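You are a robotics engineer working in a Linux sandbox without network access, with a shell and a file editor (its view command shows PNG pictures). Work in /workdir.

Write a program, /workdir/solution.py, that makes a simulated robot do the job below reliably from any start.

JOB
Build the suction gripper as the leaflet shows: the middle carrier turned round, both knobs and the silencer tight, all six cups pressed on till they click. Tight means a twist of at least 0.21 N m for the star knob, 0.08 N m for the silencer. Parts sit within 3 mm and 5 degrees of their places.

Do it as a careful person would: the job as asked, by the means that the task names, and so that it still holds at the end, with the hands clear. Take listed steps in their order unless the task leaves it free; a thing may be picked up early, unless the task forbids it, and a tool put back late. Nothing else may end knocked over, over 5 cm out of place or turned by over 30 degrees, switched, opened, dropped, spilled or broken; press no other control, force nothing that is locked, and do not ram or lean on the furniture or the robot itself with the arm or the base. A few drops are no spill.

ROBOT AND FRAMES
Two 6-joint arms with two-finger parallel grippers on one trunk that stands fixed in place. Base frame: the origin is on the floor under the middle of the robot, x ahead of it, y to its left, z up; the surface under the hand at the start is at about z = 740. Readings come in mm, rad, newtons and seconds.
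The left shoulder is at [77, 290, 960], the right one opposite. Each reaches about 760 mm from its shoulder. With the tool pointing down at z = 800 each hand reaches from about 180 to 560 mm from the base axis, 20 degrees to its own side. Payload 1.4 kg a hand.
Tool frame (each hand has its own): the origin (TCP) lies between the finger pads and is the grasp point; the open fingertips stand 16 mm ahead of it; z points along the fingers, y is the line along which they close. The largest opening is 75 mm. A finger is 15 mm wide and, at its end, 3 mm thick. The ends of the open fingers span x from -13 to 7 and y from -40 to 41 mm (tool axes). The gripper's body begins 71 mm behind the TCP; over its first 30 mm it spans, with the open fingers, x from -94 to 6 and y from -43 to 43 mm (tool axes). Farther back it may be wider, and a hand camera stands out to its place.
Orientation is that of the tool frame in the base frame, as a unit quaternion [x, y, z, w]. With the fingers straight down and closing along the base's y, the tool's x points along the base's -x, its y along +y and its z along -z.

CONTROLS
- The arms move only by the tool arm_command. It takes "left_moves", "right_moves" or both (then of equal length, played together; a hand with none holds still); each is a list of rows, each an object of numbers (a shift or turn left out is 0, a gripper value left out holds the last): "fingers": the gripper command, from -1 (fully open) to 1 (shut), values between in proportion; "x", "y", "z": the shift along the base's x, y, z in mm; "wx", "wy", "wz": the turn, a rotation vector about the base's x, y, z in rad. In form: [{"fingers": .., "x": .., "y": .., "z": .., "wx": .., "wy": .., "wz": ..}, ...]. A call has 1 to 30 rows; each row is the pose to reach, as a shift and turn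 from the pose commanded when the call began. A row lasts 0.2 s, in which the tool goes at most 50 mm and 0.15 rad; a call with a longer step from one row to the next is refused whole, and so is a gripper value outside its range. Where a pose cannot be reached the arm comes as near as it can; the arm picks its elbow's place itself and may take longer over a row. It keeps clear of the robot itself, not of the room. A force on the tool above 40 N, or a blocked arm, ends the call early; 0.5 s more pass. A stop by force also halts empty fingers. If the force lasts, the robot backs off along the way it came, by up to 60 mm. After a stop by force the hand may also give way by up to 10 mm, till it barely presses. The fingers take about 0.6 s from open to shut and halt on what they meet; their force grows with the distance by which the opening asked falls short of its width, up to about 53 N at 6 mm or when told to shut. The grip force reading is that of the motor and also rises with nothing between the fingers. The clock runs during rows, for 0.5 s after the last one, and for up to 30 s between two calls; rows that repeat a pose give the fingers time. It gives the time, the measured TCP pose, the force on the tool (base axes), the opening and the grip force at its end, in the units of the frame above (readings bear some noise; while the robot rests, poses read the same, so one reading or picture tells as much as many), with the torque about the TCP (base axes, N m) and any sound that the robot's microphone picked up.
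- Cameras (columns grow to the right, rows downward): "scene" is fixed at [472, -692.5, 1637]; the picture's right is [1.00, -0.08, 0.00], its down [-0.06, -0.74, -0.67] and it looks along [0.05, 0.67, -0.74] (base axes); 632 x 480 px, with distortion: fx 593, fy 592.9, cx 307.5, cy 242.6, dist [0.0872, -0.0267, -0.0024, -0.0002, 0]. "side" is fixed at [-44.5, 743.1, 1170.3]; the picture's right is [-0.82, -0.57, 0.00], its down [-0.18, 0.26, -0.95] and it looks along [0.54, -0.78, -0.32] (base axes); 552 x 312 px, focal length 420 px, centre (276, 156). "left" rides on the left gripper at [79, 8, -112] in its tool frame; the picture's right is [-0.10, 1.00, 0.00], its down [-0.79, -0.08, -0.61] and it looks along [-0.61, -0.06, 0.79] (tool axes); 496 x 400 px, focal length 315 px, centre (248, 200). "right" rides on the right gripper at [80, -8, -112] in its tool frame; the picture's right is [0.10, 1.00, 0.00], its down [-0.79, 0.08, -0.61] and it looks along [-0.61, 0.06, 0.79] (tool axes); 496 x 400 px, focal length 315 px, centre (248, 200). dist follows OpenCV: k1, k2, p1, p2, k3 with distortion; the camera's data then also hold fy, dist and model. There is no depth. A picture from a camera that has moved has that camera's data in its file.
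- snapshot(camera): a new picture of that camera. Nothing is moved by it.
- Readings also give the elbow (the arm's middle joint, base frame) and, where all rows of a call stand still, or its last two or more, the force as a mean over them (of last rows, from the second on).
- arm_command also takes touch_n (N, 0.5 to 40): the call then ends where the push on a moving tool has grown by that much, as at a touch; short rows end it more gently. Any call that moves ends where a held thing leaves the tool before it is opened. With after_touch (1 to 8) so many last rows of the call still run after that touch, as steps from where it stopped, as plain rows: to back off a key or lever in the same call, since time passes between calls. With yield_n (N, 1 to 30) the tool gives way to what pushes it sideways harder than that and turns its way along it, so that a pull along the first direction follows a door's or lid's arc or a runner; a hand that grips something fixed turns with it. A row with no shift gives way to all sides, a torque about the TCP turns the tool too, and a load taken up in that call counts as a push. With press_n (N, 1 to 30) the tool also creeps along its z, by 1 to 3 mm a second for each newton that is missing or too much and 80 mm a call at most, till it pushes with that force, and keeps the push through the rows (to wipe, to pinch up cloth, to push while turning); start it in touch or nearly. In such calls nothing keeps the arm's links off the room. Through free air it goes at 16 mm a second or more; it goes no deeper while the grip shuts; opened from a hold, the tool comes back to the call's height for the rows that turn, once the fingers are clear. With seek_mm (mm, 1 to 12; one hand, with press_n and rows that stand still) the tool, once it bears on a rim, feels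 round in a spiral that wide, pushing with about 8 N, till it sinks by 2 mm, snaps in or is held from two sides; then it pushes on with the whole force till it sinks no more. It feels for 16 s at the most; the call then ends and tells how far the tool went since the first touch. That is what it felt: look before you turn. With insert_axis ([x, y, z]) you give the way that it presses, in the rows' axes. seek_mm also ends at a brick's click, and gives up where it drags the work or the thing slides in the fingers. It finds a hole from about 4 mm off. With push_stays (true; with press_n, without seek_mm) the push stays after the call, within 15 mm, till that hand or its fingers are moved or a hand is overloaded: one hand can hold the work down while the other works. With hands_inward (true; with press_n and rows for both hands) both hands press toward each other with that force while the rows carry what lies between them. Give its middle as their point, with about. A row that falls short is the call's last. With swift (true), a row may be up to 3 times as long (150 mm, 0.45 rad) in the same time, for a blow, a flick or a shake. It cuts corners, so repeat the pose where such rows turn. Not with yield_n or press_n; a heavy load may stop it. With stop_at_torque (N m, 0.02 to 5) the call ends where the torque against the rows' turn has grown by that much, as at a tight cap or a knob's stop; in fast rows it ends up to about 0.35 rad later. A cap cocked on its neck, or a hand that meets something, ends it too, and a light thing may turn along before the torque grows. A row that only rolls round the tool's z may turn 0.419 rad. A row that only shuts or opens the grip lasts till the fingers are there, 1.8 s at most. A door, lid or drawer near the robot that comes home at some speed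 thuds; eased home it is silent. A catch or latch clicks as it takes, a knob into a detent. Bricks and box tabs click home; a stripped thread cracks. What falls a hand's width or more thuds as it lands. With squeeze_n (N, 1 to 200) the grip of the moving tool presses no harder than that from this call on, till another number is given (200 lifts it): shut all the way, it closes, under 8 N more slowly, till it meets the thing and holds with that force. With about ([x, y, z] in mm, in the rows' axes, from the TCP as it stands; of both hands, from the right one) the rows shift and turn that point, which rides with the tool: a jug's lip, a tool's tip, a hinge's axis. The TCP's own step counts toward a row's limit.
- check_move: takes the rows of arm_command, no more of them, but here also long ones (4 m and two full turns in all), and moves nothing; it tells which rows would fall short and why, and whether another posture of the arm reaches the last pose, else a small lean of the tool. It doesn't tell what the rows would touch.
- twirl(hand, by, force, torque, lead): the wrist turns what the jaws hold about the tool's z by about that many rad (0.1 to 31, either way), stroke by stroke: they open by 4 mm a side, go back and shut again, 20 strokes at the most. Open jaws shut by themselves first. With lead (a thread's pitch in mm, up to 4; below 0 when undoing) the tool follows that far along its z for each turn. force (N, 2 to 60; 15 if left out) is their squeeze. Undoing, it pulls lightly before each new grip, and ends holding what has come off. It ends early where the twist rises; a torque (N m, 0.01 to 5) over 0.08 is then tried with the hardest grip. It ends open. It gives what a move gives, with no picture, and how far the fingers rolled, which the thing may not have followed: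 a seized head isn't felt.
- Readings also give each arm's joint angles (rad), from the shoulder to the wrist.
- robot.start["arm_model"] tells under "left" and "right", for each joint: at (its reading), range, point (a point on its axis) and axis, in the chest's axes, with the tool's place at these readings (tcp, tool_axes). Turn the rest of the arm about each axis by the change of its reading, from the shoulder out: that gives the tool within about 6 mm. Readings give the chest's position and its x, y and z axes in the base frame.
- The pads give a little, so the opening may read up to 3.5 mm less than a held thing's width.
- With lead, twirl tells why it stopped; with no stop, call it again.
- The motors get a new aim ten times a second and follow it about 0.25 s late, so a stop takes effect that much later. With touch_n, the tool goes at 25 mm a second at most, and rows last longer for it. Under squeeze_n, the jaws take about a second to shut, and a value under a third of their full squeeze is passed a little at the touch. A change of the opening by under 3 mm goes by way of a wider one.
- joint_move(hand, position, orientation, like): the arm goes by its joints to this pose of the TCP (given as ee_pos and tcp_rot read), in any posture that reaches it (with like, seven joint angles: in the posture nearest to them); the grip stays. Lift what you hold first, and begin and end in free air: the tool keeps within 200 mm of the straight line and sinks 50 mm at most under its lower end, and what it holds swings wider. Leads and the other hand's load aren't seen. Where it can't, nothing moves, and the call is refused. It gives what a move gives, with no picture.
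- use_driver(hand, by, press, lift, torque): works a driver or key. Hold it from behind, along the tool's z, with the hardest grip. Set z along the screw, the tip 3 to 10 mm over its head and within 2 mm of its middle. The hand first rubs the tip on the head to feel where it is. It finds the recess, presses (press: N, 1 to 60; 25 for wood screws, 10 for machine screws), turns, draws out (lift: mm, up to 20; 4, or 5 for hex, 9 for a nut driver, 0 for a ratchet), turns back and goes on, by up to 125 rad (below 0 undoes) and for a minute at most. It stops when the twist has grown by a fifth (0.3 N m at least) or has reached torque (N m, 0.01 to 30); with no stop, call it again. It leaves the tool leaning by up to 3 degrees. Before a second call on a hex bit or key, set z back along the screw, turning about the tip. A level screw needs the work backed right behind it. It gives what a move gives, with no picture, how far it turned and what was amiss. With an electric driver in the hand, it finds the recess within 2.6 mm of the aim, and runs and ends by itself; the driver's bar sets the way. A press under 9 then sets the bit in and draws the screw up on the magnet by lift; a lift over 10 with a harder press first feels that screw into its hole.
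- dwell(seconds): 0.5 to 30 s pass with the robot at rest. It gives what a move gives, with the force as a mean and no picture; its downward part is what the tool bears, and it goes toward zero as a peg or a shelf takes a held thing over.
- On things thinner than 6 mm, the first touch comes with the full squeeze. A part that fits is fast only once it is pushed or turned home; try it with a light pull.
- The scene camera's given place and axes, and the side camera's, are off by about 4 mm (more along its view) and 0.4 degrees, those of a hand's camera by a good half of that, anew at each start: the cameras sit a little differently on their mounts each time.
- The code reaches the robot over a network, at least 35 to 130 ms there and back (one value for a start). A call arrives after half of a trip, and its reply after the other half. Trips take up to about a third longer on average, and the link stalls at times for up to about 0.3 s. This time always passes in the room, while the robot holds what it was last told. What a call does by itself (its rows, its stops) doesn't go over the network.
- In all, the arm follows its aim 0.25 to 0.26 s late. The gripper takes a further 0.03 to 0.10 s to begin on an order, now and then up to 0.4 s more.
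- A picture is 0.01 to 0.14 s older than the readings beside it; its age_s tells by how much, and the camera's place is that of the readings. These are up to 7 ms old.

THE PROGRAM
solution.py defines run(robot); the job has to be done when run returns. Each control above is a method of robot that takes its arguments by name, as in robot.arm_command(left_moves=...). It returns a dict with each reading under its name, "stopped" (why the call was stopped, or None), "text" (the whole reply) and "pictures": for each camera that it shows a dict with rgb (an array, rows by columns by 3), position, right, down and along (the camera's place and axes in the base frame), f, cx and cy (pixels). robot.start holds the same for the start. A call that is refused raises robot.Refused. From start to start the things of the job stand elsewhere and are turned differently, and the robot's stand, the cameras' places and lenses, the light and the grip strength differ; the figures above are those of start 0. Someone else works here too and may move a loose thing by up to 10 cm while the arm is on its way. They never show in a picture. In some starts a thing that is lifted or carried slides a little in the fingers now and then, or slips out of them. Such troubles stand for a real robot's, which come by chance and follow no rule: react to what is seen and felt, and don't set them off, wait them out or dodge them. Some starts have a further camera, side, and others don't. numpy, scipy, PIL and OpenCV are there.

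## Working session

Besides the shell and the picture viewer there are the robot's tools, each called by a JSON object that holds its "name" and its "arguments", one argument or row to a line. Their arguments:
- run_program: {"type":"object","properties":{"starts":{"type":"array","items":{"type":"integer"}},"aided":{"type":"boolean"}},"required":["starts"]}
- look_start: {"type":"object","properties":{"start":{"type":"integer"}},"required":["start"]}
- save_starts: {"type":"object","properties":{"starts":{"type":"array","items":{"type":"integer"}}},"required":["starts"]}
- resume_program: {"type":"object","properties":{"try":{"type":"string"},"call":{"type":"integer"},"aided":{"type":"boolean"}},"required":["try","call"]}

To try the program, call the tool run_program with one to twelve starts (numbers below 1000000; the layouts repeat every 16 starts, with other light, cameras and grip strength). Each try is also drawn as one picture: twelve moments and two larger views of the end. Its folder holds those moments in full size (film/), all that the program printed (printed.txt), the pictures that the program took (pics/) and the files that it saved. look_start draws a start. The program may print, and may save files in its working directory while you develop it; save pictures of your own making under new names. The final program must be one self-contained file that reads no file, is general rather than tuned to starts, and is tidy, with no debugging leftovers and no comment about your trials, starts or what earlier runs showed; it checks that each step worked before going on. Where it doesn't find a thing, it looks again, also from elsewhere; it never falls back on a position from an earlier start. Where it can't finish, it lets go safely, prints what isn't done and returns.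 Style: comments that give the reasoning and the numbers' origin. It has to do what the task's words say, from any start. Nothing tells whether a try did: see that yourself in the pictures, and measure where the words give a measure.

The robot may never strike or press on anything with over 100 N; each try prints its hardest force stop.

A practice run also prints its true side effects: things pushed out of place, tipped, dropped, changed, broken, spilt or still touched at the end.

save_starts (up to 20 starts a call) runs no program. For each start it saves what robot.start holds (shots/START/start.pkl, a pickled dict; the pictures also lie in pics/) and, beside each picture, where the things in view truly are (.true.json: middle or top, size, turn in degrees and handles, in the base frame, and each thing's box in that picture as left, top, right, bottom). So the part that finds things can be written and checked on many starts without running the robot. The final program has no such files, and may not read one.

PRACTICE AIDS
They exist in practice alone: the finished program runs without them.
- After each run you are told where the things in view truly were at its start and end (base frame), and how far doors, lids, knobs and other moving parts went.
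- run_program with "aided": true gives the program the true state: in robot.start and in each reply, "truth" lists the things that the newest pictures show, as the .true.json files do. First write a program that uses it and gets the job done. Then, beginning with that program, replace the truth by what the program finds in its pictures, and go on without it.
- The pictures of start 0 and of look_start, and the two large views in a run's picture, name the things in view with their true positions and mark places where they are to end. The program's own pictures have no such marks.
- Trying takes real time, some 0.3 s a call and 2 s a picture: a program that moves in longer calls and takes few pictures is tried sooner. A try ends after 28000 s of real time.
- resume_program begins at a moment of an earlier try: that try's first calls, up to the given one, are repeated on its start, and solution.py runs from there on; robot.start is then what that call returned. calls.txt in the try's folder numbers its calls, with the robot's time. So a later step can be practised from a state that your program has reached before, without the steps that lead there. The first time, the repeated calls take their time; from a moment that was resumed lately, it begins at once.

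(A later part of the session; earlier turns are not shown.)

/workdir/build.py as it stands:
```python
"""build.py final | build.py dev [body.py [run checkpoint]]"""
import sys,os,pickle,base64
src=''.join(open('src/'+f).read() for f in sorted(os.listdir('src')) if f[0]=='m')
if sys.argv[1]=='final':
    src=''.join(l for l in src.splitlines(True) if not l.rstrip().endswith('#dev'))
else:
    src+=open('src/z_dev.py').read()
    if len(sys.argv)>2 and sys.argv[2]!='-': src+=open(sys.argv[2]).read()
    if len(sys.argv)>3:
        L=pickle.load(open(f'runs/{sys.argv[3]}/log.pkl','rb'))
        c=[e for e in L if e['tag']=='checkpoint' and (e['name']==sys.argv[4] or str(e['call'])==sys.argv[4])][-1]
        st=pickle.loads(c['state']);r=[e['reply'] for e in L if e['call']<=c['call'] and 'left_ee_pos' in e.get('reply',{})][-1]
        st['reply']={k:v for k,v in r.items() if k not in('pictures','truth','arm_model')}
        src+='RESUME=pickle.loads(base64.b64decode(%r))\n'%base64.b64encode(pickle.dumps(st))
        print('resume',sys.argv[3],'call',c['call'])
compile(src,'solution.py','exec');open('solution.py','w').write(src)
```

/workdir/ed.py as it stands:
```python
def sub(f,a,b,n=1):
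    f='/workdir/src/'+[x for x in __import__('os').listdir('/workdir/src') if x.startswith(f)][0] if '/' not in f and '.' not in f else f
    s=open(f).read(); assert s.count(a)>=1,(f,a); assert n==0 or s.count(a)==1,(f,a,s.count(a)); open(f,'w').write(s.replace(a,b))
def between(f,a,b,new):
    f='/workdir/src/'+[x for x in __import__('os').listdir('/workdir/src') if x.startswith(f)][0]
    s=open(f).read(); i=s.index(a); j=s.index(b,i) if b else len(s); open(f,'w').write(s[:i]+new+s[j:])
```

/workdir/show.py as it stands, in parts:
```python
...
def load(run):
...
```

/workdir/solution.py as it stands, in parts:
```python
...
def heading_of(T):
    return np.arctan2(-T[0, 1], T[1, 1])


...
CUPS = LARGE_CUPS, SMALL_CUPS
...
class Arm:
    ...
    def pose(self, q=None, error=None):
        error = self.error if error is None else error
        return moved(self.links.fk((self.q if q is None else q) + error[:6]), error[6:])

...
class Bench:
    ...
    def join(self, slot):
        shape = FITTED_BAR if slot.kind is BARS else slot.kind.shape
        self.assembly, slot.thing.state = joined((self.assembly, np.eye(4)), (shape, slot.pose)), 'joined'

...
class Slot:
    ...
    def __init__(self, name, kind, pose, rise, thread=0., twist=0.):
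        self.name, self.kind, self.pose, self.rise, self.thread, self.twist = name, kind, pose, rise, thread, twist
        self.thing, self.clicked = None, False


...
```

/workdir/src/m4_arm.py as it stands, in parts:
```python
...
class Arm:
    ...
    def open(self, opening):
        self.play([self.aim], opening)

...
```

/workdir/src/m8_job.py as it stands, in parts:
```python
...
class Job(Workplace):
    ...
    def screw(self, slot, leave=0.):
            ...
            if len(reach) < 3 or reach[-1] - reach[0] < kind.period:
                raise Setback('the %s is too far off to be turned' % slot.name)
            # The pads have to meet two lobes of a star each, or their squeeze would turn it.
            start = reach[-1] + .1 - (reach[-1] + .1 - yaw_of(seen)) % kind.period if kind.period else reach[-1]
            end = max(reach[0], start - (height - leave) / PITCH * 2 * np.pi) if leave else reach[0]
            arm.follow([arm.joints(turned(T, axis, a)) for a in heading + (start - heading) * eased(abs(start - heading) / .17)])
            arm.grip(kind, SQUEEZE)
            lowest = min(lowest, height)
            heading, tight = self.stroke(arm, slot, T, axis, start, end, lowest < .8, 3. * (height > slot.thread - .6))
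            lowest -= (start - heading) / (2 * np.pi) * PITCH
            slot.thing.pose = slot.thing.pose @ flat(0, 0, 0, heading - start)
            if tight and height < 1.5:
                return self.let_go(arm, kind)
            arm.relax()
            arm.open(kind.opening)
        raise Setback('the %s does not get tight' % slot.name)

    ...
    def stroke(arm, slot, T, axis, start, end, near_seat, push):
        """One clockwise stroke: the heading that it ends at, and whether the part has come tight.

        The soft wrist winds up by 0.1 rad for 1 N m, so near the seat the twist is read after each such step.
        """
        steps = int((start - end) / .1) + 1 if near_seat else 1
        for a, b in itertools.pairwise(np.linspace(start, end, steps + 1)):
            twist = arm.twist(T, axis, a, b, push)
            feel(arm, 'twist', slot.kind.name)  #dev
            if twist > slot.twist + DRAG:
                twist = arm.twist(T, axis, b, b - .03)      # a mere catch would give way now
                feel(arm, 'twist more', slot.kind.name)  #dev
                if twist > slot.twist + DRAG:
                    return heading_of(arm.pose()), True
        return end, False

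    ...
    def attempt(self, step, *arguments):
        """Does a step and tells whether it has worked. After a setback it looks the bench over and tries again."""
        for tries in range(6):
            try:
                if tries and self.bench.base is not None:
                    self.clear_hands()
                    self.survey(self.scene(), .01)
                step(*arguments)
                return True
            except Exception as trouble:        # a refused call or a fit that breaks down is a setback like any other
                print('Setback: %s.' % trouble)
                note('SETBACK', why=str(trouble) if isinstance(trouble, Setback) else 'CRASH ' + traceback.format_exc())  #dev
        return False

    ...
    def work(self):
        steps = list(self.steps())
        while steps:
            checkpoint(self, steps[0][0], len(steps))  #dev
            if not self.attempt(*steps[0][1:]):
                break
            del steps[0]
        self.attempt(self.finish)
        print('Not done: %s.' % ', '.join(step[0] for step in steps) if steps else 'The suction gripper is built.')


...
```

```bash
cd /workdir; sed -n 166,195p src/m8_job.py; cat > /tmp/e.py <<'E'
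from ed import *
sub('m6',"self.thing, self.clicked = None, False","self.thing, self.clicked, self.tightness = None, False, 0.")
sub('m8',"heading, tight = self.stroke(","heading, slot.tightness = self.stroke(")
sub('m8',"if tight and height < 1.5:","if slot.tightness and height < 1.5:")
sub('m8','the heading that it ends at, and whether the part has come tight.','the heading that it ends at, and the twist that is read if the part has come tight, else 0.')
sub('m8',"return heading_of(arm.pose()), True","return heading_of(arm.pose()), twist")
sub('m8',"return end, False","return end, 0.")
sub('m8',"for tries in range(6):","for tries in range(10):")
sub('m8',"""        print('Not done: %s.' % ', '.join(step[0] for step in steps) if steps else 'The suction gripper is built.')
""","""        self.report([step[0] for step in steps])

    def report(self, undone):
        twists = ', '.join('%s %.2f N m' % (slot.name, slot.tightness) for slot in self.slots if slot.twist)
        clicks = sum(slot.clicked for slot in self.slots if slot.kind in CUPS)
        print('Not done: %s.' % ', '.join(undone) if undone else 'The suction gripper is built.')
        print('Twists read: %s. Cups heard to click: %d.' % (twists, clicks))
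""")
E
PYTHONPATH=. python3 /tmp/e.py && python3 build.py final && diff solution_final_030.py solution.py; grep -n "clicked" solution.py
```

```text
            start = reach[-1] + .1 - (reach[-1] + .1 - yaw_of(seen)) % kind.period if kind.period else reach[-1]
            end = max(reach[0], start - (height - leave) / PITCH * 2 * np.pi) if leave else reach[0]
            arm.follow([arm.joints(turned(T, axis, a)) for a in heading + (start - heading) * eased(abs(start - heading) / .17)])
            arm.grip(kind, SQUEEZE)
            lowest = min(lowest, height)
            heading, tight = self.stroke(arm, slot, T, axis, start, end, lowest < .8, 3. * (height > slot.thread - .6))
            lowest -= (start - heading) / (2 * np.pi) * PITCH
            slot.thing.pose = slot.thing.pose @ flat(0, 0, 0, heading - start)
            if tight and height < 1.5:
                return self.let_go(arm, kind)
            arm.relax()
            arm.open(kind.opening)
        raise Setback('the %s does not get tight' % slot.name)

    @staticmethod
    def stroke(arm, slot, T, axis, start, end, near_seat, push):
        """One clockwise stroke: the heading that it ends at, and whether the part has come tight.

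        The soft wrist winds up by 0.1 rad for 1 N m, so near the seat the twist is read after each such step.
        """
        steps = int((start - end) / .1) + 1 if near_seat else 1
        for a, b in itertools.pairwise(np.linspace(start, end, steps + 1)):
            twist = arm.twist(T, axis, a, b, push)
            feel(arm, 'twist', slot.kind.name)  #dev
            if twist > slot.twist + DRAG:
                twist = arm.twist(T, axis, b, b - .03)      # a mere catch would give way now
                feel(arm, 'twist more', slot.kind.name)  #dev
                if twist > slot.twist + DRAG:
                    return heading_of(arm.pose()), True
        return end, False
1033c1033
<         self.thing, self.clicked = None, False
---
>         self.thing, self.clicked, self.tightness = None, False, 0.
1762c1762
<             heading, tight = self.stroke(arm, slot, T, axis, start, end, lowest < .8, 3. * (height > slot.thread - .6))
---
>             heading, slot.tightness = self.stroke(arm, slot, T, axis, start, end, lowest < .8, 3. * (height > slot.thread - .6))
1765c1765
<             if tight and height < 1.5:
---
>             if slot.tightness and height < 1.5:
1773c1773
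<         """One clockwise stroke: the heading that it ends at, and whether the part has come tight.
---
>         """One clockwise stroke: the heading that it ends at, and the twist that is read if the part has come tight, else 0.
1783,1784c1783,1784
<                     return heading_of(arm.pose()), True
<         return end, False
---
>                     return heading_of(arm.pose()), twist
>         return end, 0.
1815c1815
<         for tries in range(6):
---
>         for tries in range(10):
1848c1848,1854
<         print('Not done: %s.' % ', '.join(step[0] for step in steps) if steps else 'The suction gripper is built.')
---
>         self.report([step[0] for step in steps])
> 
>     def report(self, undone):
>         twists = ', '.join('%s %.2f N m' % (slot.name, slot.tightness) for slot in self.slots if slot.twist)
>         clicks = sum(slot.clicked for slot in self.slots if slot.kind in CUPS)
>         print('Not done: %s.' % ', '.join(undone) if undone else 'The suction gripper is built.')
>         print('Twists read: %s. Cups heard to click: %d.' % (twists, clicks))
682:        self.parked = self.clicked = False
690:        self.clicked |= any(sound in reply.get('text', '') for sound in ('snap', 'click'))
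1033:        self.thing, self.clicked, self.tightness = None, False, 0.
1651:            if arm.clicked or height > slot.rise - 1.5:
1660:        return arm.clicked or height < 2
1664:        kind, planned, arm.clicked = slot.kind, None, False
1702:        A cup that has not clicked stands 1.3 mm high, which matters only where no click was heard.
1705:            return self.gauge(arm, slot)[1] < (.8 if slot.kind in CUPS and not slot.clicked else slot.thread + 2.5)
1730:            slot.clicked = arm.clicked
1852:        clicks = sum(slot.clicked for slot in self.slots if slot.kind in CUPS)
```

```bash
cd /workdir; timeout 100 python3 - <<'E'
import pickle,re,collections
L=pickle.load(open('runs/029_start224/log.pkl','rb'))
c=collections.Counter()
for e in L:
    t=e.get('reply',{}).get('text','') if isinstance(e.get('reply',{}),dict) else ''
    for l in t.splitlines():
        if 'snap' in l or 'click' in l: c[re.sub(r'[\d.]+','#',l)[:120]]+=1
print(c)
E
```

```text
Counter({'heard: snap': 6})
```

{"name": "run_program", "arguments": {
  "starts": [312,313,314,315,316,317,318,319,320,321,322,323],
  "aided": false
}}

```text
start 312: the program ran to its end; ended at 1798 s after 870 calls; force stops 0; side effects: none; picture: runs/031_start312/film.png
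truly, at the start (base frame, mm): cup carrier middle [499.0, 187.0, 766.0], turned 2.0 degrees; cup carrier middle [490.0, 248.0, 766.0], turned -9.0 degrees; cup carrier middle [384.0, 337.0, 766.0], turned 34.0 degrees; clamp bar middle [580.0, 228.0, 746.0], turned -88.0 degrees; large suction cup middle [432.0, -93.0, 762.0], turned -117.0 degrees; small suction cup middle [389.0, -71.0, 759.0], turned -117.0 degrees; large suction cup middle [411.0, -133.0, 762.0], turned -117.0 degrees; small suction cup middle [369.0, -111.0, 759.0], turned -117.0 degrees; large suction cup middle [391.0, -173.0, 762.0], turned -117.0 degrees; small suction cup middle [348.0, -151.0, 759.0], turned -117.0 degrees; star knob middle [658.0, -50.0, 751.0], turned -88.0 degrees; star knob middle [529.0, -176.0, 751.0], turned -42.0 degrees; silencer middle [628.0, -299.0, 762.0], turned -52.0 degrees; peg board middle [390.0, -122.0, 748.0], turned -117.0 degrees
truly, at the end (base frame, mm): cup carrier middle [500.0, 80.0, 825.0], turned 0.0 degrees; cup carrier middle [500.0, -20.0, 825.0], turned 0.0 degrees; cup carrier middle [500.0, 30.0, 825.0], turned 180.0 degrees; clamp bar middle [499.0, 29.0, 822.0], turned -90.0 degrees; large suction cup middle [461.0, -20.0, 838.0], turned -129.0 degrees; small suction cup middle [539.0, 80.0, 853.0], turned -130.0 degrees; large suction cup middle [539.0, 30.0, 838.0], turned -63.0 degrees; small suction cup middle [461.0, 30.0, 854.0], turned -46.0 degrees; large suction cup middle [461.0, 80.0, 838.0], turned -135.0 degrees; small suction cup middle [539.0, -20.0, 854.0], turned -116.0 degrees; star knob middle [500.0, 120.0, 839.0], turned 90.0 degrees; star knob middle [500.0, -60.0, 839.0], turned -44.0 degrees; silencer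 middle [597.0, 30.0, 823.0], turned -22.0 degrees; peg board middle [390.0, -122.0, 748.0], turned -118.0 degrees
The suction gripper is built.
Twists read: right knob 0.46 N m, left knob 0.92 N m, silencer 0.38 N m. Cups heard to click: 6.

start 313: the program ran to its end; ended at 1838 s after 917 calls; force stops 0; side effects: none; picture: runs/031_start313/film.png
truly, at the start (base frame, mm): cup carrier middle [359.0, 170.0, 766.0], turned -35.0 degrees; cup carrier middle [419.0, 284.0, 766.0], turned -1.0 degrees; cup carrier middle [521.0, 210.0, 766.0], turned 26.0 degrees; clamp bar middle [666.0, 213.0, 746.0], turned -78.0 degrees; large suction cup middle [498.0, -164.0, 762.0], turned -120.0 degrees; small suction cup middle [457.0, -140.0, 759.0], turned -120.0 degrees; large suction cup middle [475.0, -203.0, 762.0], turned -120.0 degrees; small suction cup middle [434.0, -179.0, 759.0], turned -120.0 degrees; large suction cup middle [453.0, -242.0, 762.0], turned -120.0 degrees; small suction cup middle [411.0, -218.0, 759.0], turned -120.0 degrees; star knob middle [583.0, -87.0, 751.0], turned -75.0 degrees; star knob middle [586.0, -219.0, 751.0], turned -57.0 degrees; silencer middle [611.0, -164.0, 762.0], turned -125.0 degrees; peg board middle [455.0, -191.0, 748.0], turned -120.0 degrees
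truly, at the end (base frame, mm): cup carrier middle [500.0, 80.0, 825.0], turned 0.0 degrees; cup carrier middle [500.0, 30.0, 825.0], turned -180.0 degrees; cup carrier middle [500.0, -21.0, 825.0], turned 0.0 degrees; clamp bar middle [500.0, 30.0, 822.0], turned -90.0 degrees; large suction cup middle [461.0, -21.0, 838.0], turned -99.0 degrees; small suction cup middle [539.0, 80.0, 854.0], turned -98.0 degrees; large suction cup middle [539.0, 30.0, 838.0], turned -151.0 degrees; small suction cup middle [461.0, 30.0, 854.0], turned -88.0 degrees; large suction cup middle [461.0, 80.0, 838.0], turned -128.0 degrees; small suction cup middle [539.0, -21.0, 854.0], turned -95.0 degrees; star knob middle [500.0, 120.0, 839.0], turned -53.0 degrees; star knob middle [500.0, -60.0, 839.0], turned -57.0 degrees; silencer middle [597.0, 30.0, 823.0], turned -156.0 degrees; peg board middle [455.0, -191.0, 748.0], turned -120.0 degrees
Setback: the left arm was stopped: stopped in row 7 (left hand): the held thing left the tool; the commanded pose is now the measured one.
The suction gripper is built.
Twists read: right knob 0.47 N m, left knob 0.72 N m, silencer 0.43 N m. Cups heard to click: 6.

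start 314: the program ran to its end; ended at 1888 s after 909 calls; force stops 0; side effects: none; picture: runs/031_start314/film.png
truly, at the start (base frame, mm): cup carrier middle [377.0, 110.0, 766.0], turned -3.0 degrees; cup carrier middle [377.0, 242.0, 766.0], turned 35.0 degrees; cup carrier middle [490.0, 335.0, 766.0], turned 6.0 degrees; clamp bar middle [643.0, 167.0, 746.0], turned -76.0 degrees; large suction cup middle [420.0, -159.0, 762.0], turned -80.0 degrees; small suction cup middle [372.0, -168.0, 759.0], turned -80.0 degrees; large suction cup middle [428.0, -204.0, 762.0], turned -80.0 degrees; small suction cup middle [380.0, -212.0, 759.0], turned -80.0 degrees; large suction cup middle [435.0, -248.0, 762.0], turned -80.0 degrees; small suction cup middle [388.0, -256.0, 759.0], turned -80.0 degrees; star knob middle [581.0, -74.0, 751.0], turned -62.0 degrees; star knob middle [526.0, -132.0, 751.0], turned -86.0 degrees; silencer middle [641.0, -270.0, 762.0], turned -99.0 degrees; peg board middle [404.0, -208.0, 748.0], turned -80.0 degrees
truly, at the end (base frame, mm): cup carrier middle [500.0, 80.0, 825.0], turned 0.0 degrees; cup carrier middle [500.0, 30.0, 825.0], turned 179.0 degrees; cup carrier middle [500.0, -21.0, 825.0], turned 0.0 degrees; clamp bar middle [499.0, 29.0, 822.0], turned -90.0 degrees; large suction cup middle [461.0, 81.0, 838.0], turned -35.0 degrees; small suction cup middle [539.0, 80.0, 853.0], turned -24.0 degrees; large suction cup middle [539.0, 29.0, 838.0], turned 27.0 degrees; small suction cup middle [539.0, -21.0, 854.0], turned -48.0 degrees; large suction cup middle [461.0, -21.0, 838.0], turned -48.0 degrees; small suction cup middle [461.0, 30.0, 854.0], turned -61.0 degrees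; star knob middle [500.0, 120.0, 839.0], turned 107.0 degrees; star knob middle [500.0, -60.0, 839.0], turned -35.0 degrees; silencer middle [597.0, 30.0, 823.0], turned -66.0 degrees; peg board middle [403.0, -206.0, 748.0], turned -80.0 degrees
The suction gripper is built.
Twists read: right knob 0.50 N m, left knob 0.92 N m, silencer 0.47 N m. Cups heard to click: 6.

start 315: the program ran to its end; ended at 1796 s after 906 calls; force stops 0; side effects: none; picture: runs/031_start315/film.png
truly, at the start (base frame, mm): cup carrier middle [441.0, 198.0, 766.0], turned -21.0 degrees; cup carrier middle [484.0, 263.0, 766.0], turned 2.0 degrees; cup carrier middle [394.0, 352.0, 766.0], turned 35.0 degrees; clamp bar middle [595.0, 237.0, 746.0], turned -108.0 degrees; large suction cup middle [408.0, -90.0, 762.0], turned -97.0 degrees; small suction cup middle [361.0, -83.0, 759.0], turned -97.0 degrees; large suction cup middle [403.0, -134.0, 762.0], turned -97.0 degrees; small suction cup middle [355.0, -128.0, 759.0], turned -97.0 degrees; large suction cup middle [397.0, -179.0, 762.0], turned -97.0 degrees; small suction cup middle [349.0, -173.0, 759.0], turned -97.0 degrees; star knob middle [561.0, -131.0, 751.0], turned -65.0 degrees; star knob middle [590.0, -207.0, 751.0], turned -62.0 degrees; silencer middle [541.0, -343.0, 762.0], turned -108.0 degrees; peg board middle [379.0, -131.0, 748.0], turned -97.0 degrees
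truly, at the end (base frame, mm): cup carrier middle [500.0, -21.0, 825.0], turned 0.0 degrees; cup carrier middle [500.0, 30.0, 825.0], turned 180.0 degrees; cup carrier middle [500.0, 80.0, 825.0], turned 0.0 degrees; clamp bar middle [499.0, 29.0, 822.0], turned -90.0 degrees; large suction cup middle [461.0, 80.0, 838.0], turned -48.0 degrees; small suction cup middle [539.0, 80.0, 853.0], turned -110.0 degrees; large suction cup middle [539.0, 30.0, 838.0], turned -32.0 degrees; small suction cup middle [461.0, 30.0, 854.0], turned -23.0 degrees; large suction cup middle [461.0, -21.0, 838.0], turned -71.0 degrees; small suction cup middle [539.0, -21.0, 854.0], turned -94.0 degrees; star knob middle [500.0, -60.0, 839.0], turned -55.0 degrees; star knob middle [500.0, 120.0, 839.0], turned -78.0 degrees; silencer middle [597.0, 30.0, 823.0], turned -71.0 degrees; peg board middle [380.0, -131.0, 748.0], turned -96.0 degrees
The suction gripper is built.
Twists read: right knob 0.53 N m, left knob 1.08 N m, silencer 0.50 N m. Cups heard to click: 6.

start 316: the program ran to its end; ended at 1815 s after 925 calls; force stops 0; side effects: none; picture: runs/031_start316/film.png
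truly, at the start (base frame, mm): cup carrier middle [372.0, 85.0, 766.0], turned 15.0 degrees; cup carrier middle [515.0, 249.0, 766.0], turned -31.0 degrees; cup carrier middle [409.0, 351.0, 766.0], turned 21.0 degrees; clamp bar middle [619.0, 300.0, 746.0], turned -90.0 degrees; large suction cup middle [473.0, -133.0, 762.0], turned -82.0 degrees; small suction cup middle [426.0, -140.0, 759.0], turned -82.0 degrees; large suction cup middle [480.0, -178.0, 762.0], turned -82.0 degrees; small suction cup middle [433.0, -185.0, 759.0], turned -82.0 degrees; large suction cup middle [487.0, -222.0, 762.0], turned -82.0 degrees; small suction cup middle [439.0, -229.0, 759.0], turned -82.0 degrees; star knob middle [548.0, -168.0, 751.0], turned -80.0 degrees; star knob middle [632.0, -82.0, 751.0], turned -104.0 degrees; silencer middle [640.0, -255.0, 762.0], turned -75.0 degrees; peg board middle [456.0, -181.0, 748.0], turned -82.0 degrees
truly, at the end (base frame, mm): cup carrier middle [500.0, -21.0, 825.0], turned 0.0 degrees; cup carrier middle [500.0, 80.0, 825.0], turned 0.0 degrees; cup carrier middle [500.0, 30.0, 825.0], turned -180.0 degrees; clamp bar middle [500.0, 29.0, 822.0], turned -90.0 degrees; large suction cup middle [461.0, -20.0, 838.0], turned -12.0 degrees; small suction cup middle [539.0, 80.0, 854.0], turned -30.0 degrees; large suction cup middle [539.0, 30.0, 838.0], turned -136.0 degrees; small suction cup middle [539.0, -21.0, 854.0], turned -51.0 degrees; large suction cup middle [461.0, 80.0, 838.0], turned -139.0 degrees; small suction cup middle [461.0, 30.0, 854.0], turned -41.0 degrees; star knob middle [500.0, -60.0, 839.0], turned -60.0 degrees; star knob middle [500.0, 120.0, 839.0], turned -177.0 degrees; silencer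 middle [597.0, 30.0, 823.0], turned -80.0 degrees; peg board middle [456.0, -180.0, 748.0], turned -82.0 degrees
Setback: the clamp bar is not where it was.
The suction gripper is built.
Twists read: right knob 0.94 N m, left knob 0.88 N m, silencer 0.36 N m. Cups heard to click: 6.

start 317: the program ran to its end; ended at 1924 s after 985 calls; force stops 0; side effects: none; picture: runs/031_start317/film.png
truly, at the start (base frame, mm): cup carrier middle [468.0, 225.0, 766.0], turned -10.0 degrees; cup carrier middle [440.0, 285.0, 766.0], turned -13.0 degrees; cup carrier middle [424.0, 369.0, 766.0], turned 11.0 degrees; clamp bar middle [606.0, 174.0, 746.0], turned -57.0 degrees; large suction cup middle [441.0, -114.0, 762.0], turned -53.0 degrees; small suction cup middle [402.0, -142.0, 759.0], turned -53.0 degrees; large suction cup middle [468.0, -150.0, 762.0], turned -53.0 degrees; small suction cup middle [429.0, -179.0, 759.0], turned -53.0 degrees; large suction cup middle [495.0, -186.0, 762.0], turned -53.0 degrees; small suction cup middle [456.0, -215.0, 759.0], turned -53.0 degrees; star knob middle [610.0, -39.0, 751.0], turned -121.0 degrees; star knob middle [630.0, -183.0, 751.0], turned -58.0 degrees; silencer middle [603.0, -276.0, 762.0], turned -90.0 degrees; peg board middle [448.0, -164.0, 748.0], turned -53.0 degrees
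truly, at the end (base frame, mm): cup carrier middle [500.0, -21.0, 826.0], turned 0.0 degrees; cup carrier middle [500.0, 80.0, 825.0], turned 0.0 degrees; cup carrier middle [500.0, 30.0, 825.0], turned 180.0 degrees; clamp bar middle [500.0, 30.0, 822.0], turned -90.0 degrees; large suction cup middle [461.0, -21.0, 838.0], turned -63.0 degrees; small suction cup middle [539.0, 80.0, 854.0], turned 3.0 degrees; large suction cup middle [539.0, 30.0, 838.0], turned -115.0 degrees; small suction cup middle [539.0, -21.0, 854.0], turned -36.0 degrees; large suction cup middle [461.0, 80.0, 838.0], turned -103.0 degrees; small suction cup middle [461.0, 30.0, 854.0], turned 0.0 degrees; star knob middle [500.0, 120.0, 839.0], turned -147.0 degrees; star knob middle [500.0, -60.0, 839.0], turned -13.0 degrees; silencer middle [597.0, 30.0, 823.0], turned -38.0 degrees; peg board middle [447.0, -165.0, 748.0], turned -54.0 degrees
The suction gripper is built.
Twists read: right knob 0.53 N m, left knob 0.68 N m, silencer 0.42 N m. Cups heard to click: 6.

start 318: the program ran to its end; ended at 1750 s after 919 calls; force stops 0; side effects: none; picture: runs/031_start318/film.png
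truly, at the start (base frame, mm): cup carrier middle [447.0, 166.0, 766.0], turned 38.0 degrees; cup carrier middle [510.0, 275.0, 766.0], turned 28.0 degrees; cup carrier middle [442.0, 375.0, 766.0], turned 24.0 degrees; clamp bar middle [603.0, 265.0, 746.0], turned -90.0 degrees; large suction cup middle [421.0, -133.0, 762.0], turned -113.0 degrees; small suction cup middle [377.0, -115.0, 759.0], turned -113.0 degrees; large suction cup middle [404.0, -175.0, 762.0], turned -113.0 degrees; small suction cup middle [360.0, -156.0, 759.0], turned -113.0 degrees; large suction cup middle [387.0, -216.0, 762.0], turned -113.0 degrees; small suction cup middle [343.0, -198.0, 759.0], turned -113.0 degrees; star knob middle [568.0, -137.0, 751.0], turned -86.0 degrees; star knob middle [639.0, -184.0, 751.0], turned -75.0 degrees; silencer middle [646.0, -285.0, 762.0], turned -72.0 degrees; peg board middle [382.0, -165.0, 748.0], turned -113.0 degrees
truly, at the end (base frame, mm): cup carrier middle [500.0, 80.0, 825.0], turned 0.0 degrees; cup carrier middle [500.0, 30.0, 825.0], turned 180.0 degrees; cup carrier middle [500.0, -21.0, 825.0], turned 0.0 degrees; clamp bar middle [499.0, 30.0, 822.0], turned -90.0 degrees; large suction cup middle [461.0, -21.0, 838.0], turned -77.0 degrees; small suction cup middle [461.0, 30.0, 854.0], turned -64.0 degrees; large suction cup middle [539.0, 30.0, 838.0], turned -150.0 degrees; small suction cup middle [539.0, 80.0, 853.0], turned -58.0 degrees; large suction cup middle [461.0, 80.0, 838.0], turned -124.0 degrees; small suction cup middle [539.0, -21.0, 854.0], turned -106.0 degrees; star knob middle [500.0, -60.0, 839.0], turned -46.0 degrees; star knob middle [500.0, 120.0, 839.0], turned 177.0 degrees; silencer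 middle [597.0, 30.0, 823.0], turned -67.0 degrees; peg board middle [382.0, -165.0, 748.0], turned -112.0 degrees
The suction gripper is built.
Twists read: right knob 0.50 N m, left knob 0.87 N m, silencer 0.38 N m. Cups heard to click: 6.

start 319: the program ran to its end; ended at 1943 s after 968 calls; force stops 0; side effects: none; picture: runs/031_start319/film.png
truly, at the start (base frame, mm): cup carrier middle [508.0, 160.0, 766.0], turned -2.0 degrees; cup carrier middle [415.0, 237.0, 766.0], turned -41.0 degrees; cup carrier middle [414.0, 331.0, 766.0], turned -14.0 degrees; clamp bar middle [533.0, 305.0, 746.0], turned -108.0 degrees; large suction cup middle [442.0, -131.0, 762.0], turned -121.0 degrees; small suction cup middle [401.0, -106.0, 759.0], turned -121.0 degrees; large suction cup middle [418.0, -170.0, 762.0], turned -121.0 degrees; small suction cup middle [377.0, -144.0, 759.0], turned -121.0 degrees; large suction cup middle [395.0, -208.0, 762.0], turned -121.0 degrees; small suction cup middle [354.0, -183.0, 759.0], turned -121.0 degrees; star knob middle [544.0, -101.0, 751.0], turned -70.0 degrees; star knob middle [581.0, -236.0, 751.0], turned -99.0 degrees; silencer middle [482.0, -320.0, 762.0], turned -88.0 degrees; peg board middle [398.0, -157.0, 748.0], turned -121.0 degrees
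truly, at the end (base frame, mm): cup carrier middle [500.0, 80.0, 825.0], turned 0.0 degrees; cup carrier middle [500.0, 30.0, 825.0], turned -180.0 degrees; cup carrier middle [500.0, -21.0, 825.0], turned 0.0 degrees; clamp bar middle [499.0, 30.0, 822.0], turned 90.0 degrees; large suction cup middle [461.0, -21.0, 838.0], turned -78.0 degrees; small suction cup middle [539.0, 80.0, 853.0], turned -133.0 degrees; large suction cup middle [539.0, 30.0, 838.0], turned -115.0 degrees; small suction cup middle [461.0, 30.0, 854.0], turned -110.0 degrees; large suction cup middle [461.0, 81.0, 838.0], turned -127.0 degrees; small suction cup middle [539.0, -21.0, 854.0], turned -117.0 degrees; star knob middle [500.0, 120.0, 839.0], turned 53.0 degrees; star knob middle [500.0, -60.0, 839.0], turned -99.0 degrees; silencer middle [597.0, 30.0, 823.0], turned 32.0 degrees; peg board middle [399.0, -157.0, 748.0], turned -121.0 degrees
Setback: the cup carrier has slipped out of the fingers.
The suction gripper is built.
Twists read: right knob 0.48 N m, left knob 0.75 N m, silencer 0.41 N m. Cups heard to click: 6.

start 320: the program ran to its end; ended at 1919 s after 932 calls; force stops 0; side effects: none; picture: runs/031_start320/film.png
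truly, at the start (base frame, mm): cup carrier middle [486.0, 157.0, 766.0], turned 10.0 degrees; cup carrier middle [448.0, 229.0, 766.0], turned -22.0 degrees; cup carrier middle [408.0, 332.0, 766.0], turned 17.0 degrees; clamp bar middle [540.0, 316.0, 746.0], turned -83.0 degrees; large suction cup middle [442.0, -176.0, 762.0], turned -92.0 degrees; small suction cup middle [394.0, -174.0, 759.0], turned -92.0 degrees; large suction cup middle [440.0, -221.0, 762.0], turned -92.0 degrees; small suction cup middle [392.0, -219.0, 759.0], turned -92.0 degrees; large suction cup middle [439.0, -266.0, 762.0], turned -92.0 degrees; small suction cup middle [391.0, -264.0, 759.0], turned -92.0 degrees; star knob middle [539.0, -184.0, 751.0], turned -99.0 degrees; star knob middle [568.0, -117.0, 751.0], turned -106.0 degrees; silencer middle [671.0, -294.0, 762.0], turned -81.0 degrees; peg board middle [416.0, -220.0, 748.0], turned -92.0 degrees
truly, at the end (base frame, mm): cup carrier middle [500.0, 80.0, 825.0], turned 0.0 degrees; cup carrier middle [500.0, 30.0, 825.0], turned 180.0 degrees; cup carrier middle [500.0, -21.0, 825.0], turned 0.0 degrees; clamp bar middle [500.0, 30.0, 822.0], turned 90.0 degrees; large suction cup middle [461.0, -21.0, 838.0], turned -56.0 degrees; small suction cup middle [539.0, 80.0, 853.0], turned -66.0 degrees; large suction cup middle [539.0, 30.0, 838.0], turned -151.0 degrees; small suction cup middle [461.0, 30.0, 854.0], turned -40.0 degrees; large suction cup middle [461.0, 80.0, 838.0], turned -134.0 degrees; small suction cup middle [539.0, -21.0, 854.0], turned -49.0 degrees; star knob middle [500.0, -60.0, 839.0], turned -117.0 degrees; star knob middle [500.0, 120.0, 839.0], turned 104.0 degrees; silencer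 middle [597.0, 30.0, 823.0], turned -8.0 degrees; peg board middle [413.0, -218.0, 748.0], turned -93.0 degrees
The suction gripper is built.
Twists read: right knob 0.48 N m, left knob 0.64 N m, silencer 0.32 N m. Cups heard to click: 6.

start 321: the program ran to its end; ended at 1790 s after 919 calls; force stops 0; side effects: none; picture: runs/031_start321/film.png
truly, at the start (base frame, mm): cup carrier middle [465.0, 194.0, 766.0], turned -30.0 degrees; cup carrier middle [487.0, 280.0, 766.0], turned -8.0 degrees; cup carrier middle [416.0, 335.0, 766.0], turned -9.0 degrees; clamp bar middle [609.0, 301.0, 746.0], turned -76.0 degrees; large suction cup middle [497.0, -130.0, 762.0], turned -120.0 degrees; small suction cup middle [455.0, -106.0, 759.0], turned -120.0 degrees; large suction cup middle [475.0, -169.0, 762.0], turned -120.0 degrees; small suction cup middle [433.0, -145.0, 759.0], turned -120.0 degrees; large suction cup middle [452.0, -208.0, 762.0], turned -120.0 degrees; small suction cup middle [411.0, -184.0, 759.0], turned -120.0 degrees; star knob middle [581.0, -54.0, 751.0], turned -127.0 degrees; star knob middle [654.0, -146.0, 751.0], turned -41.0 degrees; silencer middle [613.0, -218.0, 762.0], turned -93.0 degrees; peg board middle [454.0, -157.0, 748.0], turned -120.0 degrees
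truly, at the end (base frame, mm): cup carrier middle [500.0, 80.0, 825.0], turned 0.0 degrees; cup carrier middle [500.0, -21.0, 825.0], turned 0.0 degrees; cup carrier middle [500.0, 30.0, 825.0], turned 180.0 degrees; clamp bar middle [500.0, 29.0, 822.0], turned -90.0 degrees; large suction cup middle [461.0, -21.0, 838.0], turned -73.0 degrees; small suction cup middle [539.0, -21.0, 854.0], turned -135.0 degrees; large suction cup middle [539.0, 30.0, 838.0], turned -148.0 degrees; small suction cup middle [539.0, 80.0, 854.0], turned -105.0 degrees; large suction cup middle [461.0, 80.0, 838.0], turned -123.0 degrees; small suction cup middle [461.0, 30.0, 854.0], turned -68.0 degrees; star knob middle [500.0, 120.0, 839.0], turned -15.0 degrees; star knob middle [500.0, -60.0, 839.0], turned -21.0 degrees; silencer middle [597.0, 30.0, 823.0], turned -70.0 degrees; peg board middle [456.0, -156.0, 748.0], turned -120.0 degrees
The suction gripper is built.
Twists read: right knob 0.98 N m, left knob 0.99 N m, silencer 0.46 N m. Cups heard to click: 6.

start 322: the program ran to its end; ended at 1917 s after 979 calls; force stops 0; side effects: none; picture: runs/031_start322/film.png
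truly, at the start (base frame, mm): cup carrier middle [369.0, 161.0, 766.0], turned -4.0 degrees; cup carrier middle [377.0, 264.0, 766.0], turned 23.0 degrees; cup carrier middle [462.0, 339.0, 766.0], turned 9.0 degrees; clamp bar middle [568.0, 270.0, 746.0], turned -98.0 degrees; large suction cup middle [376.0, -93.0, 762.0], turned -56.0 degrees; small suction cup middle [336.0, -120.0, 759.0], turned -56.0 degrees; large suction cup middle [401.0, -130.0, 762.0], turned -56.0 degrees; small suction cup middle [361.0, -157.0, 759.0], turned -56.0 degrees; large suction cup middle [426.0, -167.0, 762.0], turned -56.0 degrees; small suction cup middle [387.0, -194.0, 759.0], turned -56.0 degrees; star knob middle [620.0, -96.0, 751.0], turned -121.0 degrees; star knob middle [696.0, -215.0, 751.0], turned -51.0 degrees; silencer middle [700.0, -292.0, 762.0], turned -113.0 degrees; peg board middle [381.0, -144.0, 748.0], turned -56.0 degrees
truly, at the end (base frame, mm): cup carrier middle [500.0, 30.0, 825.0], turned -180.0 degrees; cup carrier middle [500.0, -21.0, 825.0], turned -1.0 degrees; cup carrier middle [500.0, 80.0, 825.0], turned 0.0 degrees; clamp bar middle [499.0, 30.0, 822.0], turned 90.0 degrees; large suction cup middle [461.0, 80.0, 838.0], turned -17.0 degrees; small suction cup middle [539.0, 81.0, 853.0], turned 40.0 degrees; large suction cup middle [539.0, 30.0, 838.0], turned -22.0 degrees; small suction cup middle [461.0, 30.0, 854.0], turned -5.0 degrees; large suction cup middle [461.0, -20.0, 838.0], turned -20.0 degrees; small suction cup middle [539.0, -21.0, 854.0], turned -25.0 degrees; star knob middle [500.0, -60.0, 839.0], turned -99.0 degrees; star knob middle [500.0, 120.0, 839.0], turned -68.0 degrees; silencer middle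 [597.0, 30.0, 823.0], turned -165.0 degrees; peg board middle [379.0, -139.0, 748.0], turned -55.0 degrees
The suction gripper is built.
Twists read: right knob 0.66 N m, left knob 0.98 N m, silencer 0.51 N m. Cups heard to click: 6.

start 323: the program ran to its end; ended at 1983 s after 988 calls; force stops 0; side effects: none; picture: runs/031_start323/film.png
truly, at the start (base frame, mm): cup carrier middle [488.0, 165.0, 766.0], turned -2.0 degrees; cup carrier middle [416.0, 227.0, 766.0], turned 24.0 degrees; cup carrier middle [418.0, 349.0, 766.0], turned -8.0 degrees; clamp bar middle [610.0, 219.0, 746.0], turned -93.0 degrees; large suction cup middle [416.0, -143.0, 762.0], turned -82.0 degrees; small suction cup middle [369.0, -149.0, 759.0], turned -82.0 degrees; large suction cup middle [423.0, -187.0, 762.0], turned -82.0 degrees; small suction cup middle [375.0, -194.0, 759.0], turned -82.0 degrees; large suction cup middle [429.0, -232.0, 762.0], turned -82.0 degrees; small suction cup middle [381.0, -238.0, 759.0], turned -82.0 degrees; star knob middle [505.0, -141.0, 751.0], turned -98.0 degrees; star knob middle [573.0, -243.0, 751.0], turned -106.0 degrees; silencer middle [470.0, -334.0, 762.0], turned -83.0 degrees; peg board middle [399.0, -191.0, 748.0], turned -82.0 degrees
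truly, at the end (base frame, mm): cup carrier middle [500.0, 80.0, 825.0], turned 0.0 degrees; cup carrier middle [500.0, -20.0, 825.0], turned 0.0 degrees; cup carrier middle [500.0, 30.0, 825.0], turned 180.0 degrees; clamp bar middle [499.0, 29.0, 822.0], turned -90.0 degrees; large suction cup middle [461.0, 80.0, 838.0], turned -43.0 degrees; small suction cup middle [539.0, 80.0, 853.0], turned -23.0 degrees; large suction cup middle [461.0, -20.0, 838.0], turned -30.0 degrees; small suction cup middle [539.0, -20.0, 854.0], turned -68.0 degrees; large suction cup middle [539.0, 29.0, 838.0], turned -135.0 degrees; small suction cup middle [461.0, 30.0, 854.0], turned -50.0 degrees; star knob middle [500.0, 120.0, 839.0], turned 97.0 degrees; star knob middle [500.0, -60.0, 839.0], turned -101.0 degrees; silencer middle [597.0, 30.0, 823.0], turned 34.0 degrees; peg board middle [399.0, -191.0, 748.0], turned -83.0 degrees
Setback: the clamp bar is not where it was.
Setback: no clamp bar is within reach.
The suction gripper is built.
Twists read: right knob 0.47 N m, left knob 0.79 N m, silencer 0.46 N m. Cups heard to click: 6.
```

```bash
cd /workdir; cmp solution.py runs/031_start312/solution.py && echo same; cp solution.py solution_final_031.py; grep -h "Setback" runs/031_*/printed.txt | cut -c1-110 | sort | uniq -c; for s in 313 319; do ls runs/031_start$s/pics | grep scene.png | tr '\n' ' '; echo; done
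```

```text
same
      1 Setback: no clamp bar is within reach.
      2 Setback: the clamp bar is not where it was.
      1 Setback: the cup carrier has slipped out of the fingers.
      1 Setback: the left arm was stopped: stopped in row 7 (left hand): the held thing left the tool; the commanded p
000_scene.png 003_scene.png 088_scene.png 
000_scene.png 003_scene.png 100_scene.png 
```

View /workdir/runs/031_start323/film.png

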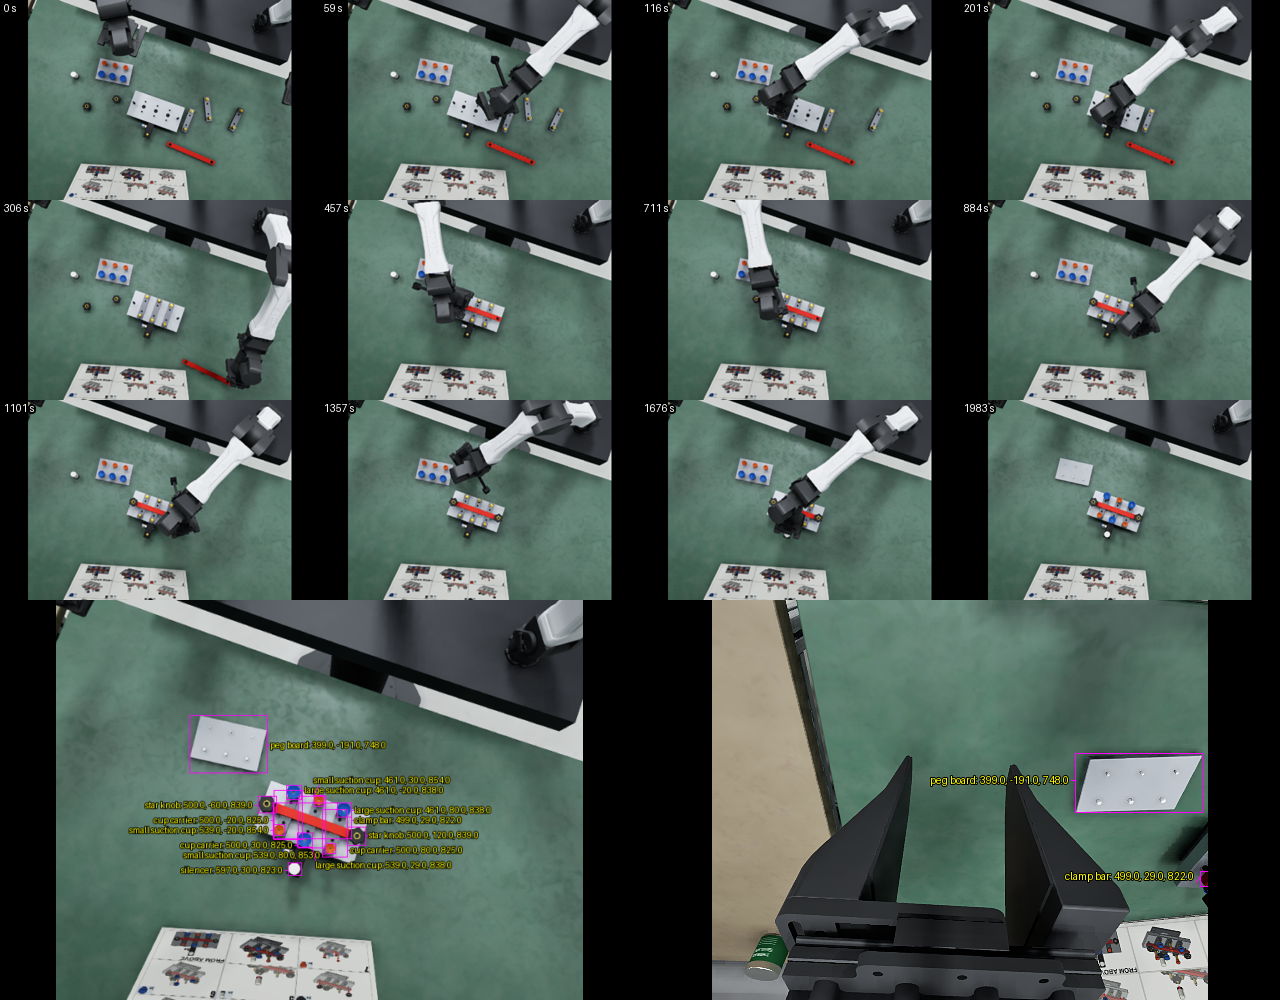

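{"name": "run_program", "arguments": {
  "starts": [324,325,326,327],
  "aided": false
}}

```text
start 324: the program ran to its end; ended at 1832 s after 948 calls; force stops 0; side effects: none; picture: runs/032_start324/film.png
truly, at the start (base frame, mm): cup carrier middle [442.0, 168.0, 766.0], turned 25.0 degrees; cup carrier middle [392.0, 249.0, 766.0], turned 24.0 degrees; cup carrier middle [457.0, 374.0, 766.0], turned 18.0 degrees; clamp bar middle [573.0, 310.0, 746.0], turned -67.0 degrees; large suction cup middle [396.0, -155.0, 762.0], turned -53.0 degrees; small suction cup middle [358.0, -184.0, 759.0], turned -53.0 degrees; large suction cup middle [423.0, -192.0, 762.0], turned -53.0 degrees; small suction cup middle [384.0, -220.0, 759.0], turned -53.0 degrees; large suction cup middle [450.0, -228.0, 762.0], turned -53.0 degrees; small suction cup middle [411.0, -256.0, 759.0], turned -53.0 degrees; star knob middle [600.0, -73.0, 751.0], turned -69.0 degrees; star knob middle [673.0, -217.0, 751.0], turned -80.0 degrees; silencer middle [617.0, -196.0, 762.0], turned -58.0 degrees; peg board middle [404.0, -206.0, 748.0], turned -53.0 degrees
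truly, at the end (base frame, mm): cup carrier middle [500.0, 80.0, 825.0], turned 0.0 degrees; cup carrier middle [500.0, -21.0, 825.0], turned 0.0 degrees; cup carrier middle [500.0, 30.0, 825.0], turned -180.0 degrees; clamp bar middle [499.0, 30.0, 822.0], turned -90.0 degrees; large suction cup middle [461.0, 80.0, 838.0], turned -32.0 degrees; small suction cup middle [539.0, 80.0, 853.0], turned -13.0 degrees; large suction cup middle [539.0, 30.0, 838.0], turned -34.0 degrees; small suction cup middle [539.0, -21.0, 854.0], turned -24.0 degrees; large suction cup middle [461.0, -21.0, 838.0], turned -22.0 degrees; small suction cup middle [461.0, 30.0, 854.0], turned -4.0 degrees; star knob middle [500.0, 120.0, 839.0], turned 158.0 degrees; star knob middle [500.0, -60.0, 839.0], turned -39.0 degrees; silencer middle [597.0, 30.0, 823.0], turned 57.0 degrees; peg board middle [404.0, -207.0, 748.0], turned -54.0 degrees
The suction gripper is built.
Twists read: right knob 0.49 N m, left knob 0.77 N m, silencer 0.36 N m. Cups heard to click: 6.

start 325: the program ran to its end; ended at 1792 s after 938 calls; force stops 0; side effects: none; picture: runs/032_start325/film.png
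truly, at the start (base frame, mm): cup carrier middle [508.0, 205.0, 766.0], turned 7.0 degrees; cup carrier middle [482.0, 289.0, 766.0], turned 2.0 degrees; cup carrier middle [462.0, 362.0, 766.0], turned -24.0 degrees; clamp bar middle [633.0, 197.0, 746.0], turned -91.0 degrees; large suction cup middle [518.0, -112.0, 762.0], turned -112.0 degrees; small suction cup middle [474.0, -94.0, 759.0], turned -112.0 degrees; large suction cup middle [501.0, -154.0, 762.0], turned -112.0 degrees; small suction cup middle [457.0, -136.0, 759.0], turned -112.0 degrees; large suction cup middle [484.0, -196.0, 762.0], turned -112.0 degrees; small suction cup middle [440.0, -177.0, 759.0], turned -112.0 degrees; star knob middle [606.0, -86.0, 751.0], turned -92.0 degrees; star knob middle [610.0, -155.0, 751.0], turned -77.0 degrees; silencer middle [471.0, -297.0, 762.0], turned -81.0 degrees
truly, at the end (base frame, mm): cup carrier middle [500.0, -21.0, 825.0], turned 0.0 degrees; cup carrier middle [500.0, 30.0, 825.0], turned 180.0 degrees; cup carrier middle [500.0, 80.0, 825.0], turned 0.0 degrees; clamp bar middle [500.0, 30.0, 822.0], turned -90.0 degrees; large suction cup middle [461.0, -20.0, 838.0], turned 178.0 degrees; small suction cup middle [539.0, -21.0, 854.0], turned -161.0 degrees; large suction cup middle [461.0, 80.0, 838.0], turned -158.0 degrees; small suction cup middle [539.0, 80.0, 854.0], turned -116.0 degrees; large suction cup middle [539.0, 30.0, 838.0], turned -76.0 degrees; small suction cup middle [461.0, 30.0, 854.0], turned -76.0 degrees; star knob middle [500.0, 120.0, 839.0], turned -113.0 degrees; star knob middle [500.0, -60.0, 839.0], turned -61.0 degrees; silencer middle [597.0, 30.0, 823.0], turned -51.0 degrees
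Setback: no clamp bar is within reach.
The suction gripper is built.
Twists read: right knob 0.98 N m, left knob 0.94 N m, silencer 0.41 N m. Cups heard to click: 6.

start 326: the program ran to its end; ended at 1736 s after 929 calls; force stops 0; side effects: none; picture: runs/032_start326/film.png
truly, at the start (base frame, mm): cup carrier middle [429.0, 187.0, 766.0], turned 35.0 degrees; cup carrier middle [413.0, 264.0, 766.0], turned -6.0 degrees; cup carrier middle [514.0, 383.0, 766.0], turned 7.0 degrees; clamp bar middle [586.0, 222.0, 746.0], turned -88.0 degrees; large suction cup middle [454.0, -93.0, 762.0], turned -95.0 degrees; small suction cup middle [407.0, -89.0, 759.0], turned -95.0 degrees; large suction cup middle [450.0, -138.0, 762.0], turned -95.0 degrees; small suction cup middle [402.0, -134.0, 759.0], turned -95.0 degrees; large suction cup middle [446.0, -183.0, 762.0], turned -95.0 degrees; small suction cup middle [398.0, -179.0, 759.0], turned -95.0 degrees; star knob middle [612.0, -65.0, 751.0], turned -104.0 degrees; star knob middle [532.0, -179.0, 751.0], turned -56.0 degrees; silencer middle [553.0, -311.0, 762.0], turned -74.0 degrees; peg board middle [426.0, -136.0, 748.0], turned -95.0 degrees
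truly, at the end (base frame, mm): cup carrier middle [500.0, -21.0, 825.0], turned 0.0 degrees; cup carrier middle [500.0, 80.0, 825.0], turned 0.0 degrees; cup carrier middle [500.0, 30.0, 825.0], turned -180.0 degrees; clamp bar middle [499.0, 29.0, 822.0], turned -90.0 degrees; large suction cup middle [461.0, -21.0, 838.0], turned -134.0 degrees; small suction cup middle [539.0, 80.0, 854.0], turned -124.0 degrees; large suction cup middle [539.0, 30.0, 838.0], turned -132.0 degrees; small suction cup middle [461.0, 30.0, 854.0], turned -61.0 degrees; large suction cup middle [461.0, 80.0, 838.0], turned -140.0 degrees; small suction cup middle [539.0, -21.0, 854.0], turned -68.0 degrees; star knob middle [500.0, 120.0, 839.0], turned 178.0 degrees; star knob middle [500.0, -60.0, 839.0], turned -59.0 degrees; silencer middle [597.0, 30.0, 823.0], turned -61.0 degrees; peg board middle [425.0, -135.0, 748.0], turned -96.0 degrees
The suction gripper is built.
Twists read: right knob 0.45 N m, left knob 0.83 N m, silencer 0.42 N m. Cups heard to click: 6.

start 327: the program ran to its end; ended at 1768 s after 879 calls; force stops 0; side effects: none; picture: runs/032_start327/film.png
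truly, at the start (base frame, mm): cup carrier middle [432.0, 151.0, 766.0], turned -16.0 degrees; cup carrier middle [364.0, 233.0, 766.0], turned -16.0 degrees; cup carrier middle [521.0, 292.0, 766.0], turned 21.0 degrees; clamp bar middle [614.0, 232.0, 746.0], turned -87.0 degrees; large suction cup middle [388.0, -67.0, 762.0], turned -62.0 degrees; small suction cup middle [346.0, -89.0, 759.0], turned -62.0 degrees; large suction cup middle [409.0, -107.0, 762.0], turned -62.0 degrees; small suction cup middle [367.0, -129.0, 759.0], turned -62.0 degrees; large suction cup middle [430.0, -147.0, 762.0], turned -62.0 degrees; small suction cup middle [387.0, -169.0, 759.0], turned -62.0 degrees; star knob middle [689.0, -150.0, 751.0], turned -91.0 degrees; star knob middle [635.0, -153.0, 751.0], turned -104.0 degrees; silencer middle [615.0, -323.0, 762.0], turned -60.0 degrees; peg board middle [388.0, -118.0, 748.0], turned -62.0 degrees
truly, at the end (base frame, mm): cup carrier middle [500.0, 80.0, 825.0], turned 0.0 degrees; cup carrier middle [500.0, -21.0, 825.0], turned 0.0 degrees; cup carrier middle [500.0, 30.0, 825.0], turned -180.0 degrees; clamp bar middle [500.0, 30.0, 822.0], turned -90.0 degrees; large suction cup middle [461.0, 80.0, 838.0], turned -24.0 degrees; small suction cup middle [539.0, 80.0, 854.0], turned -101.0 degrees; large suction cup middle [539.0, 30.0, 838.0], turned -40.0 degrees; small suction cup middle [461.0, 30.0, 854.0], turned 3.0 degrees; large suction cup middle [461.0, -21.0, 838.0], turned -16.0 degrees; small suction cup middle [539.0, -21.0, 854.0], turned -9.0 degrees; star knob middle [500.0, 120.0, 839.0], turned -83.0 degrees; star knob middle [500.0, -60.0, 839.0], turned -108.0 degrees; silencer middle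 [597.0, 30.0, 823.0], turned -43.0 degrees; peg board middle [386.0, -114.0, 748.0], turned -63.0 degrees
Setback: the star knob is not where it was.
The suction gripper is built.
Twists read: right knob 0.95 N m, left knob 0.78 N m, silencer 0.52 N m. Cups heard to click: 6.
```

```bash
cd /workdir; timeout 60 python3 - <<'E'
import cv2,glob,numpy as np,os
rows=[]
for s,c in ((313,88),(319,100)):
    fs=sorted(glob.glob(f'runs/031_start{s}/pics/*.png'),key=lambda f:int(os.path.basename(f).split('_')[0]))
    i=[k for k,f in enumerate(fs) if os.path.basename(f).startswith('%03d_'%c)][0]
    ims=[]
    for f in fs[i-2:i+2]:
        im=cv2.resize(cv2.imread(f),(400,320),interpolation=cv2.INTER_AREA);cv2.putText(im,f'{s} '+os.path.basename(f),(3,18),0,.6,(0,255,255),2);ims.append(im)
    rows.append(np.hstack(ims))
cv2.imwrite('v/a.png',np.vstack(rows))
E
```

```text
(no output)
```

View /workdir/v/a.png

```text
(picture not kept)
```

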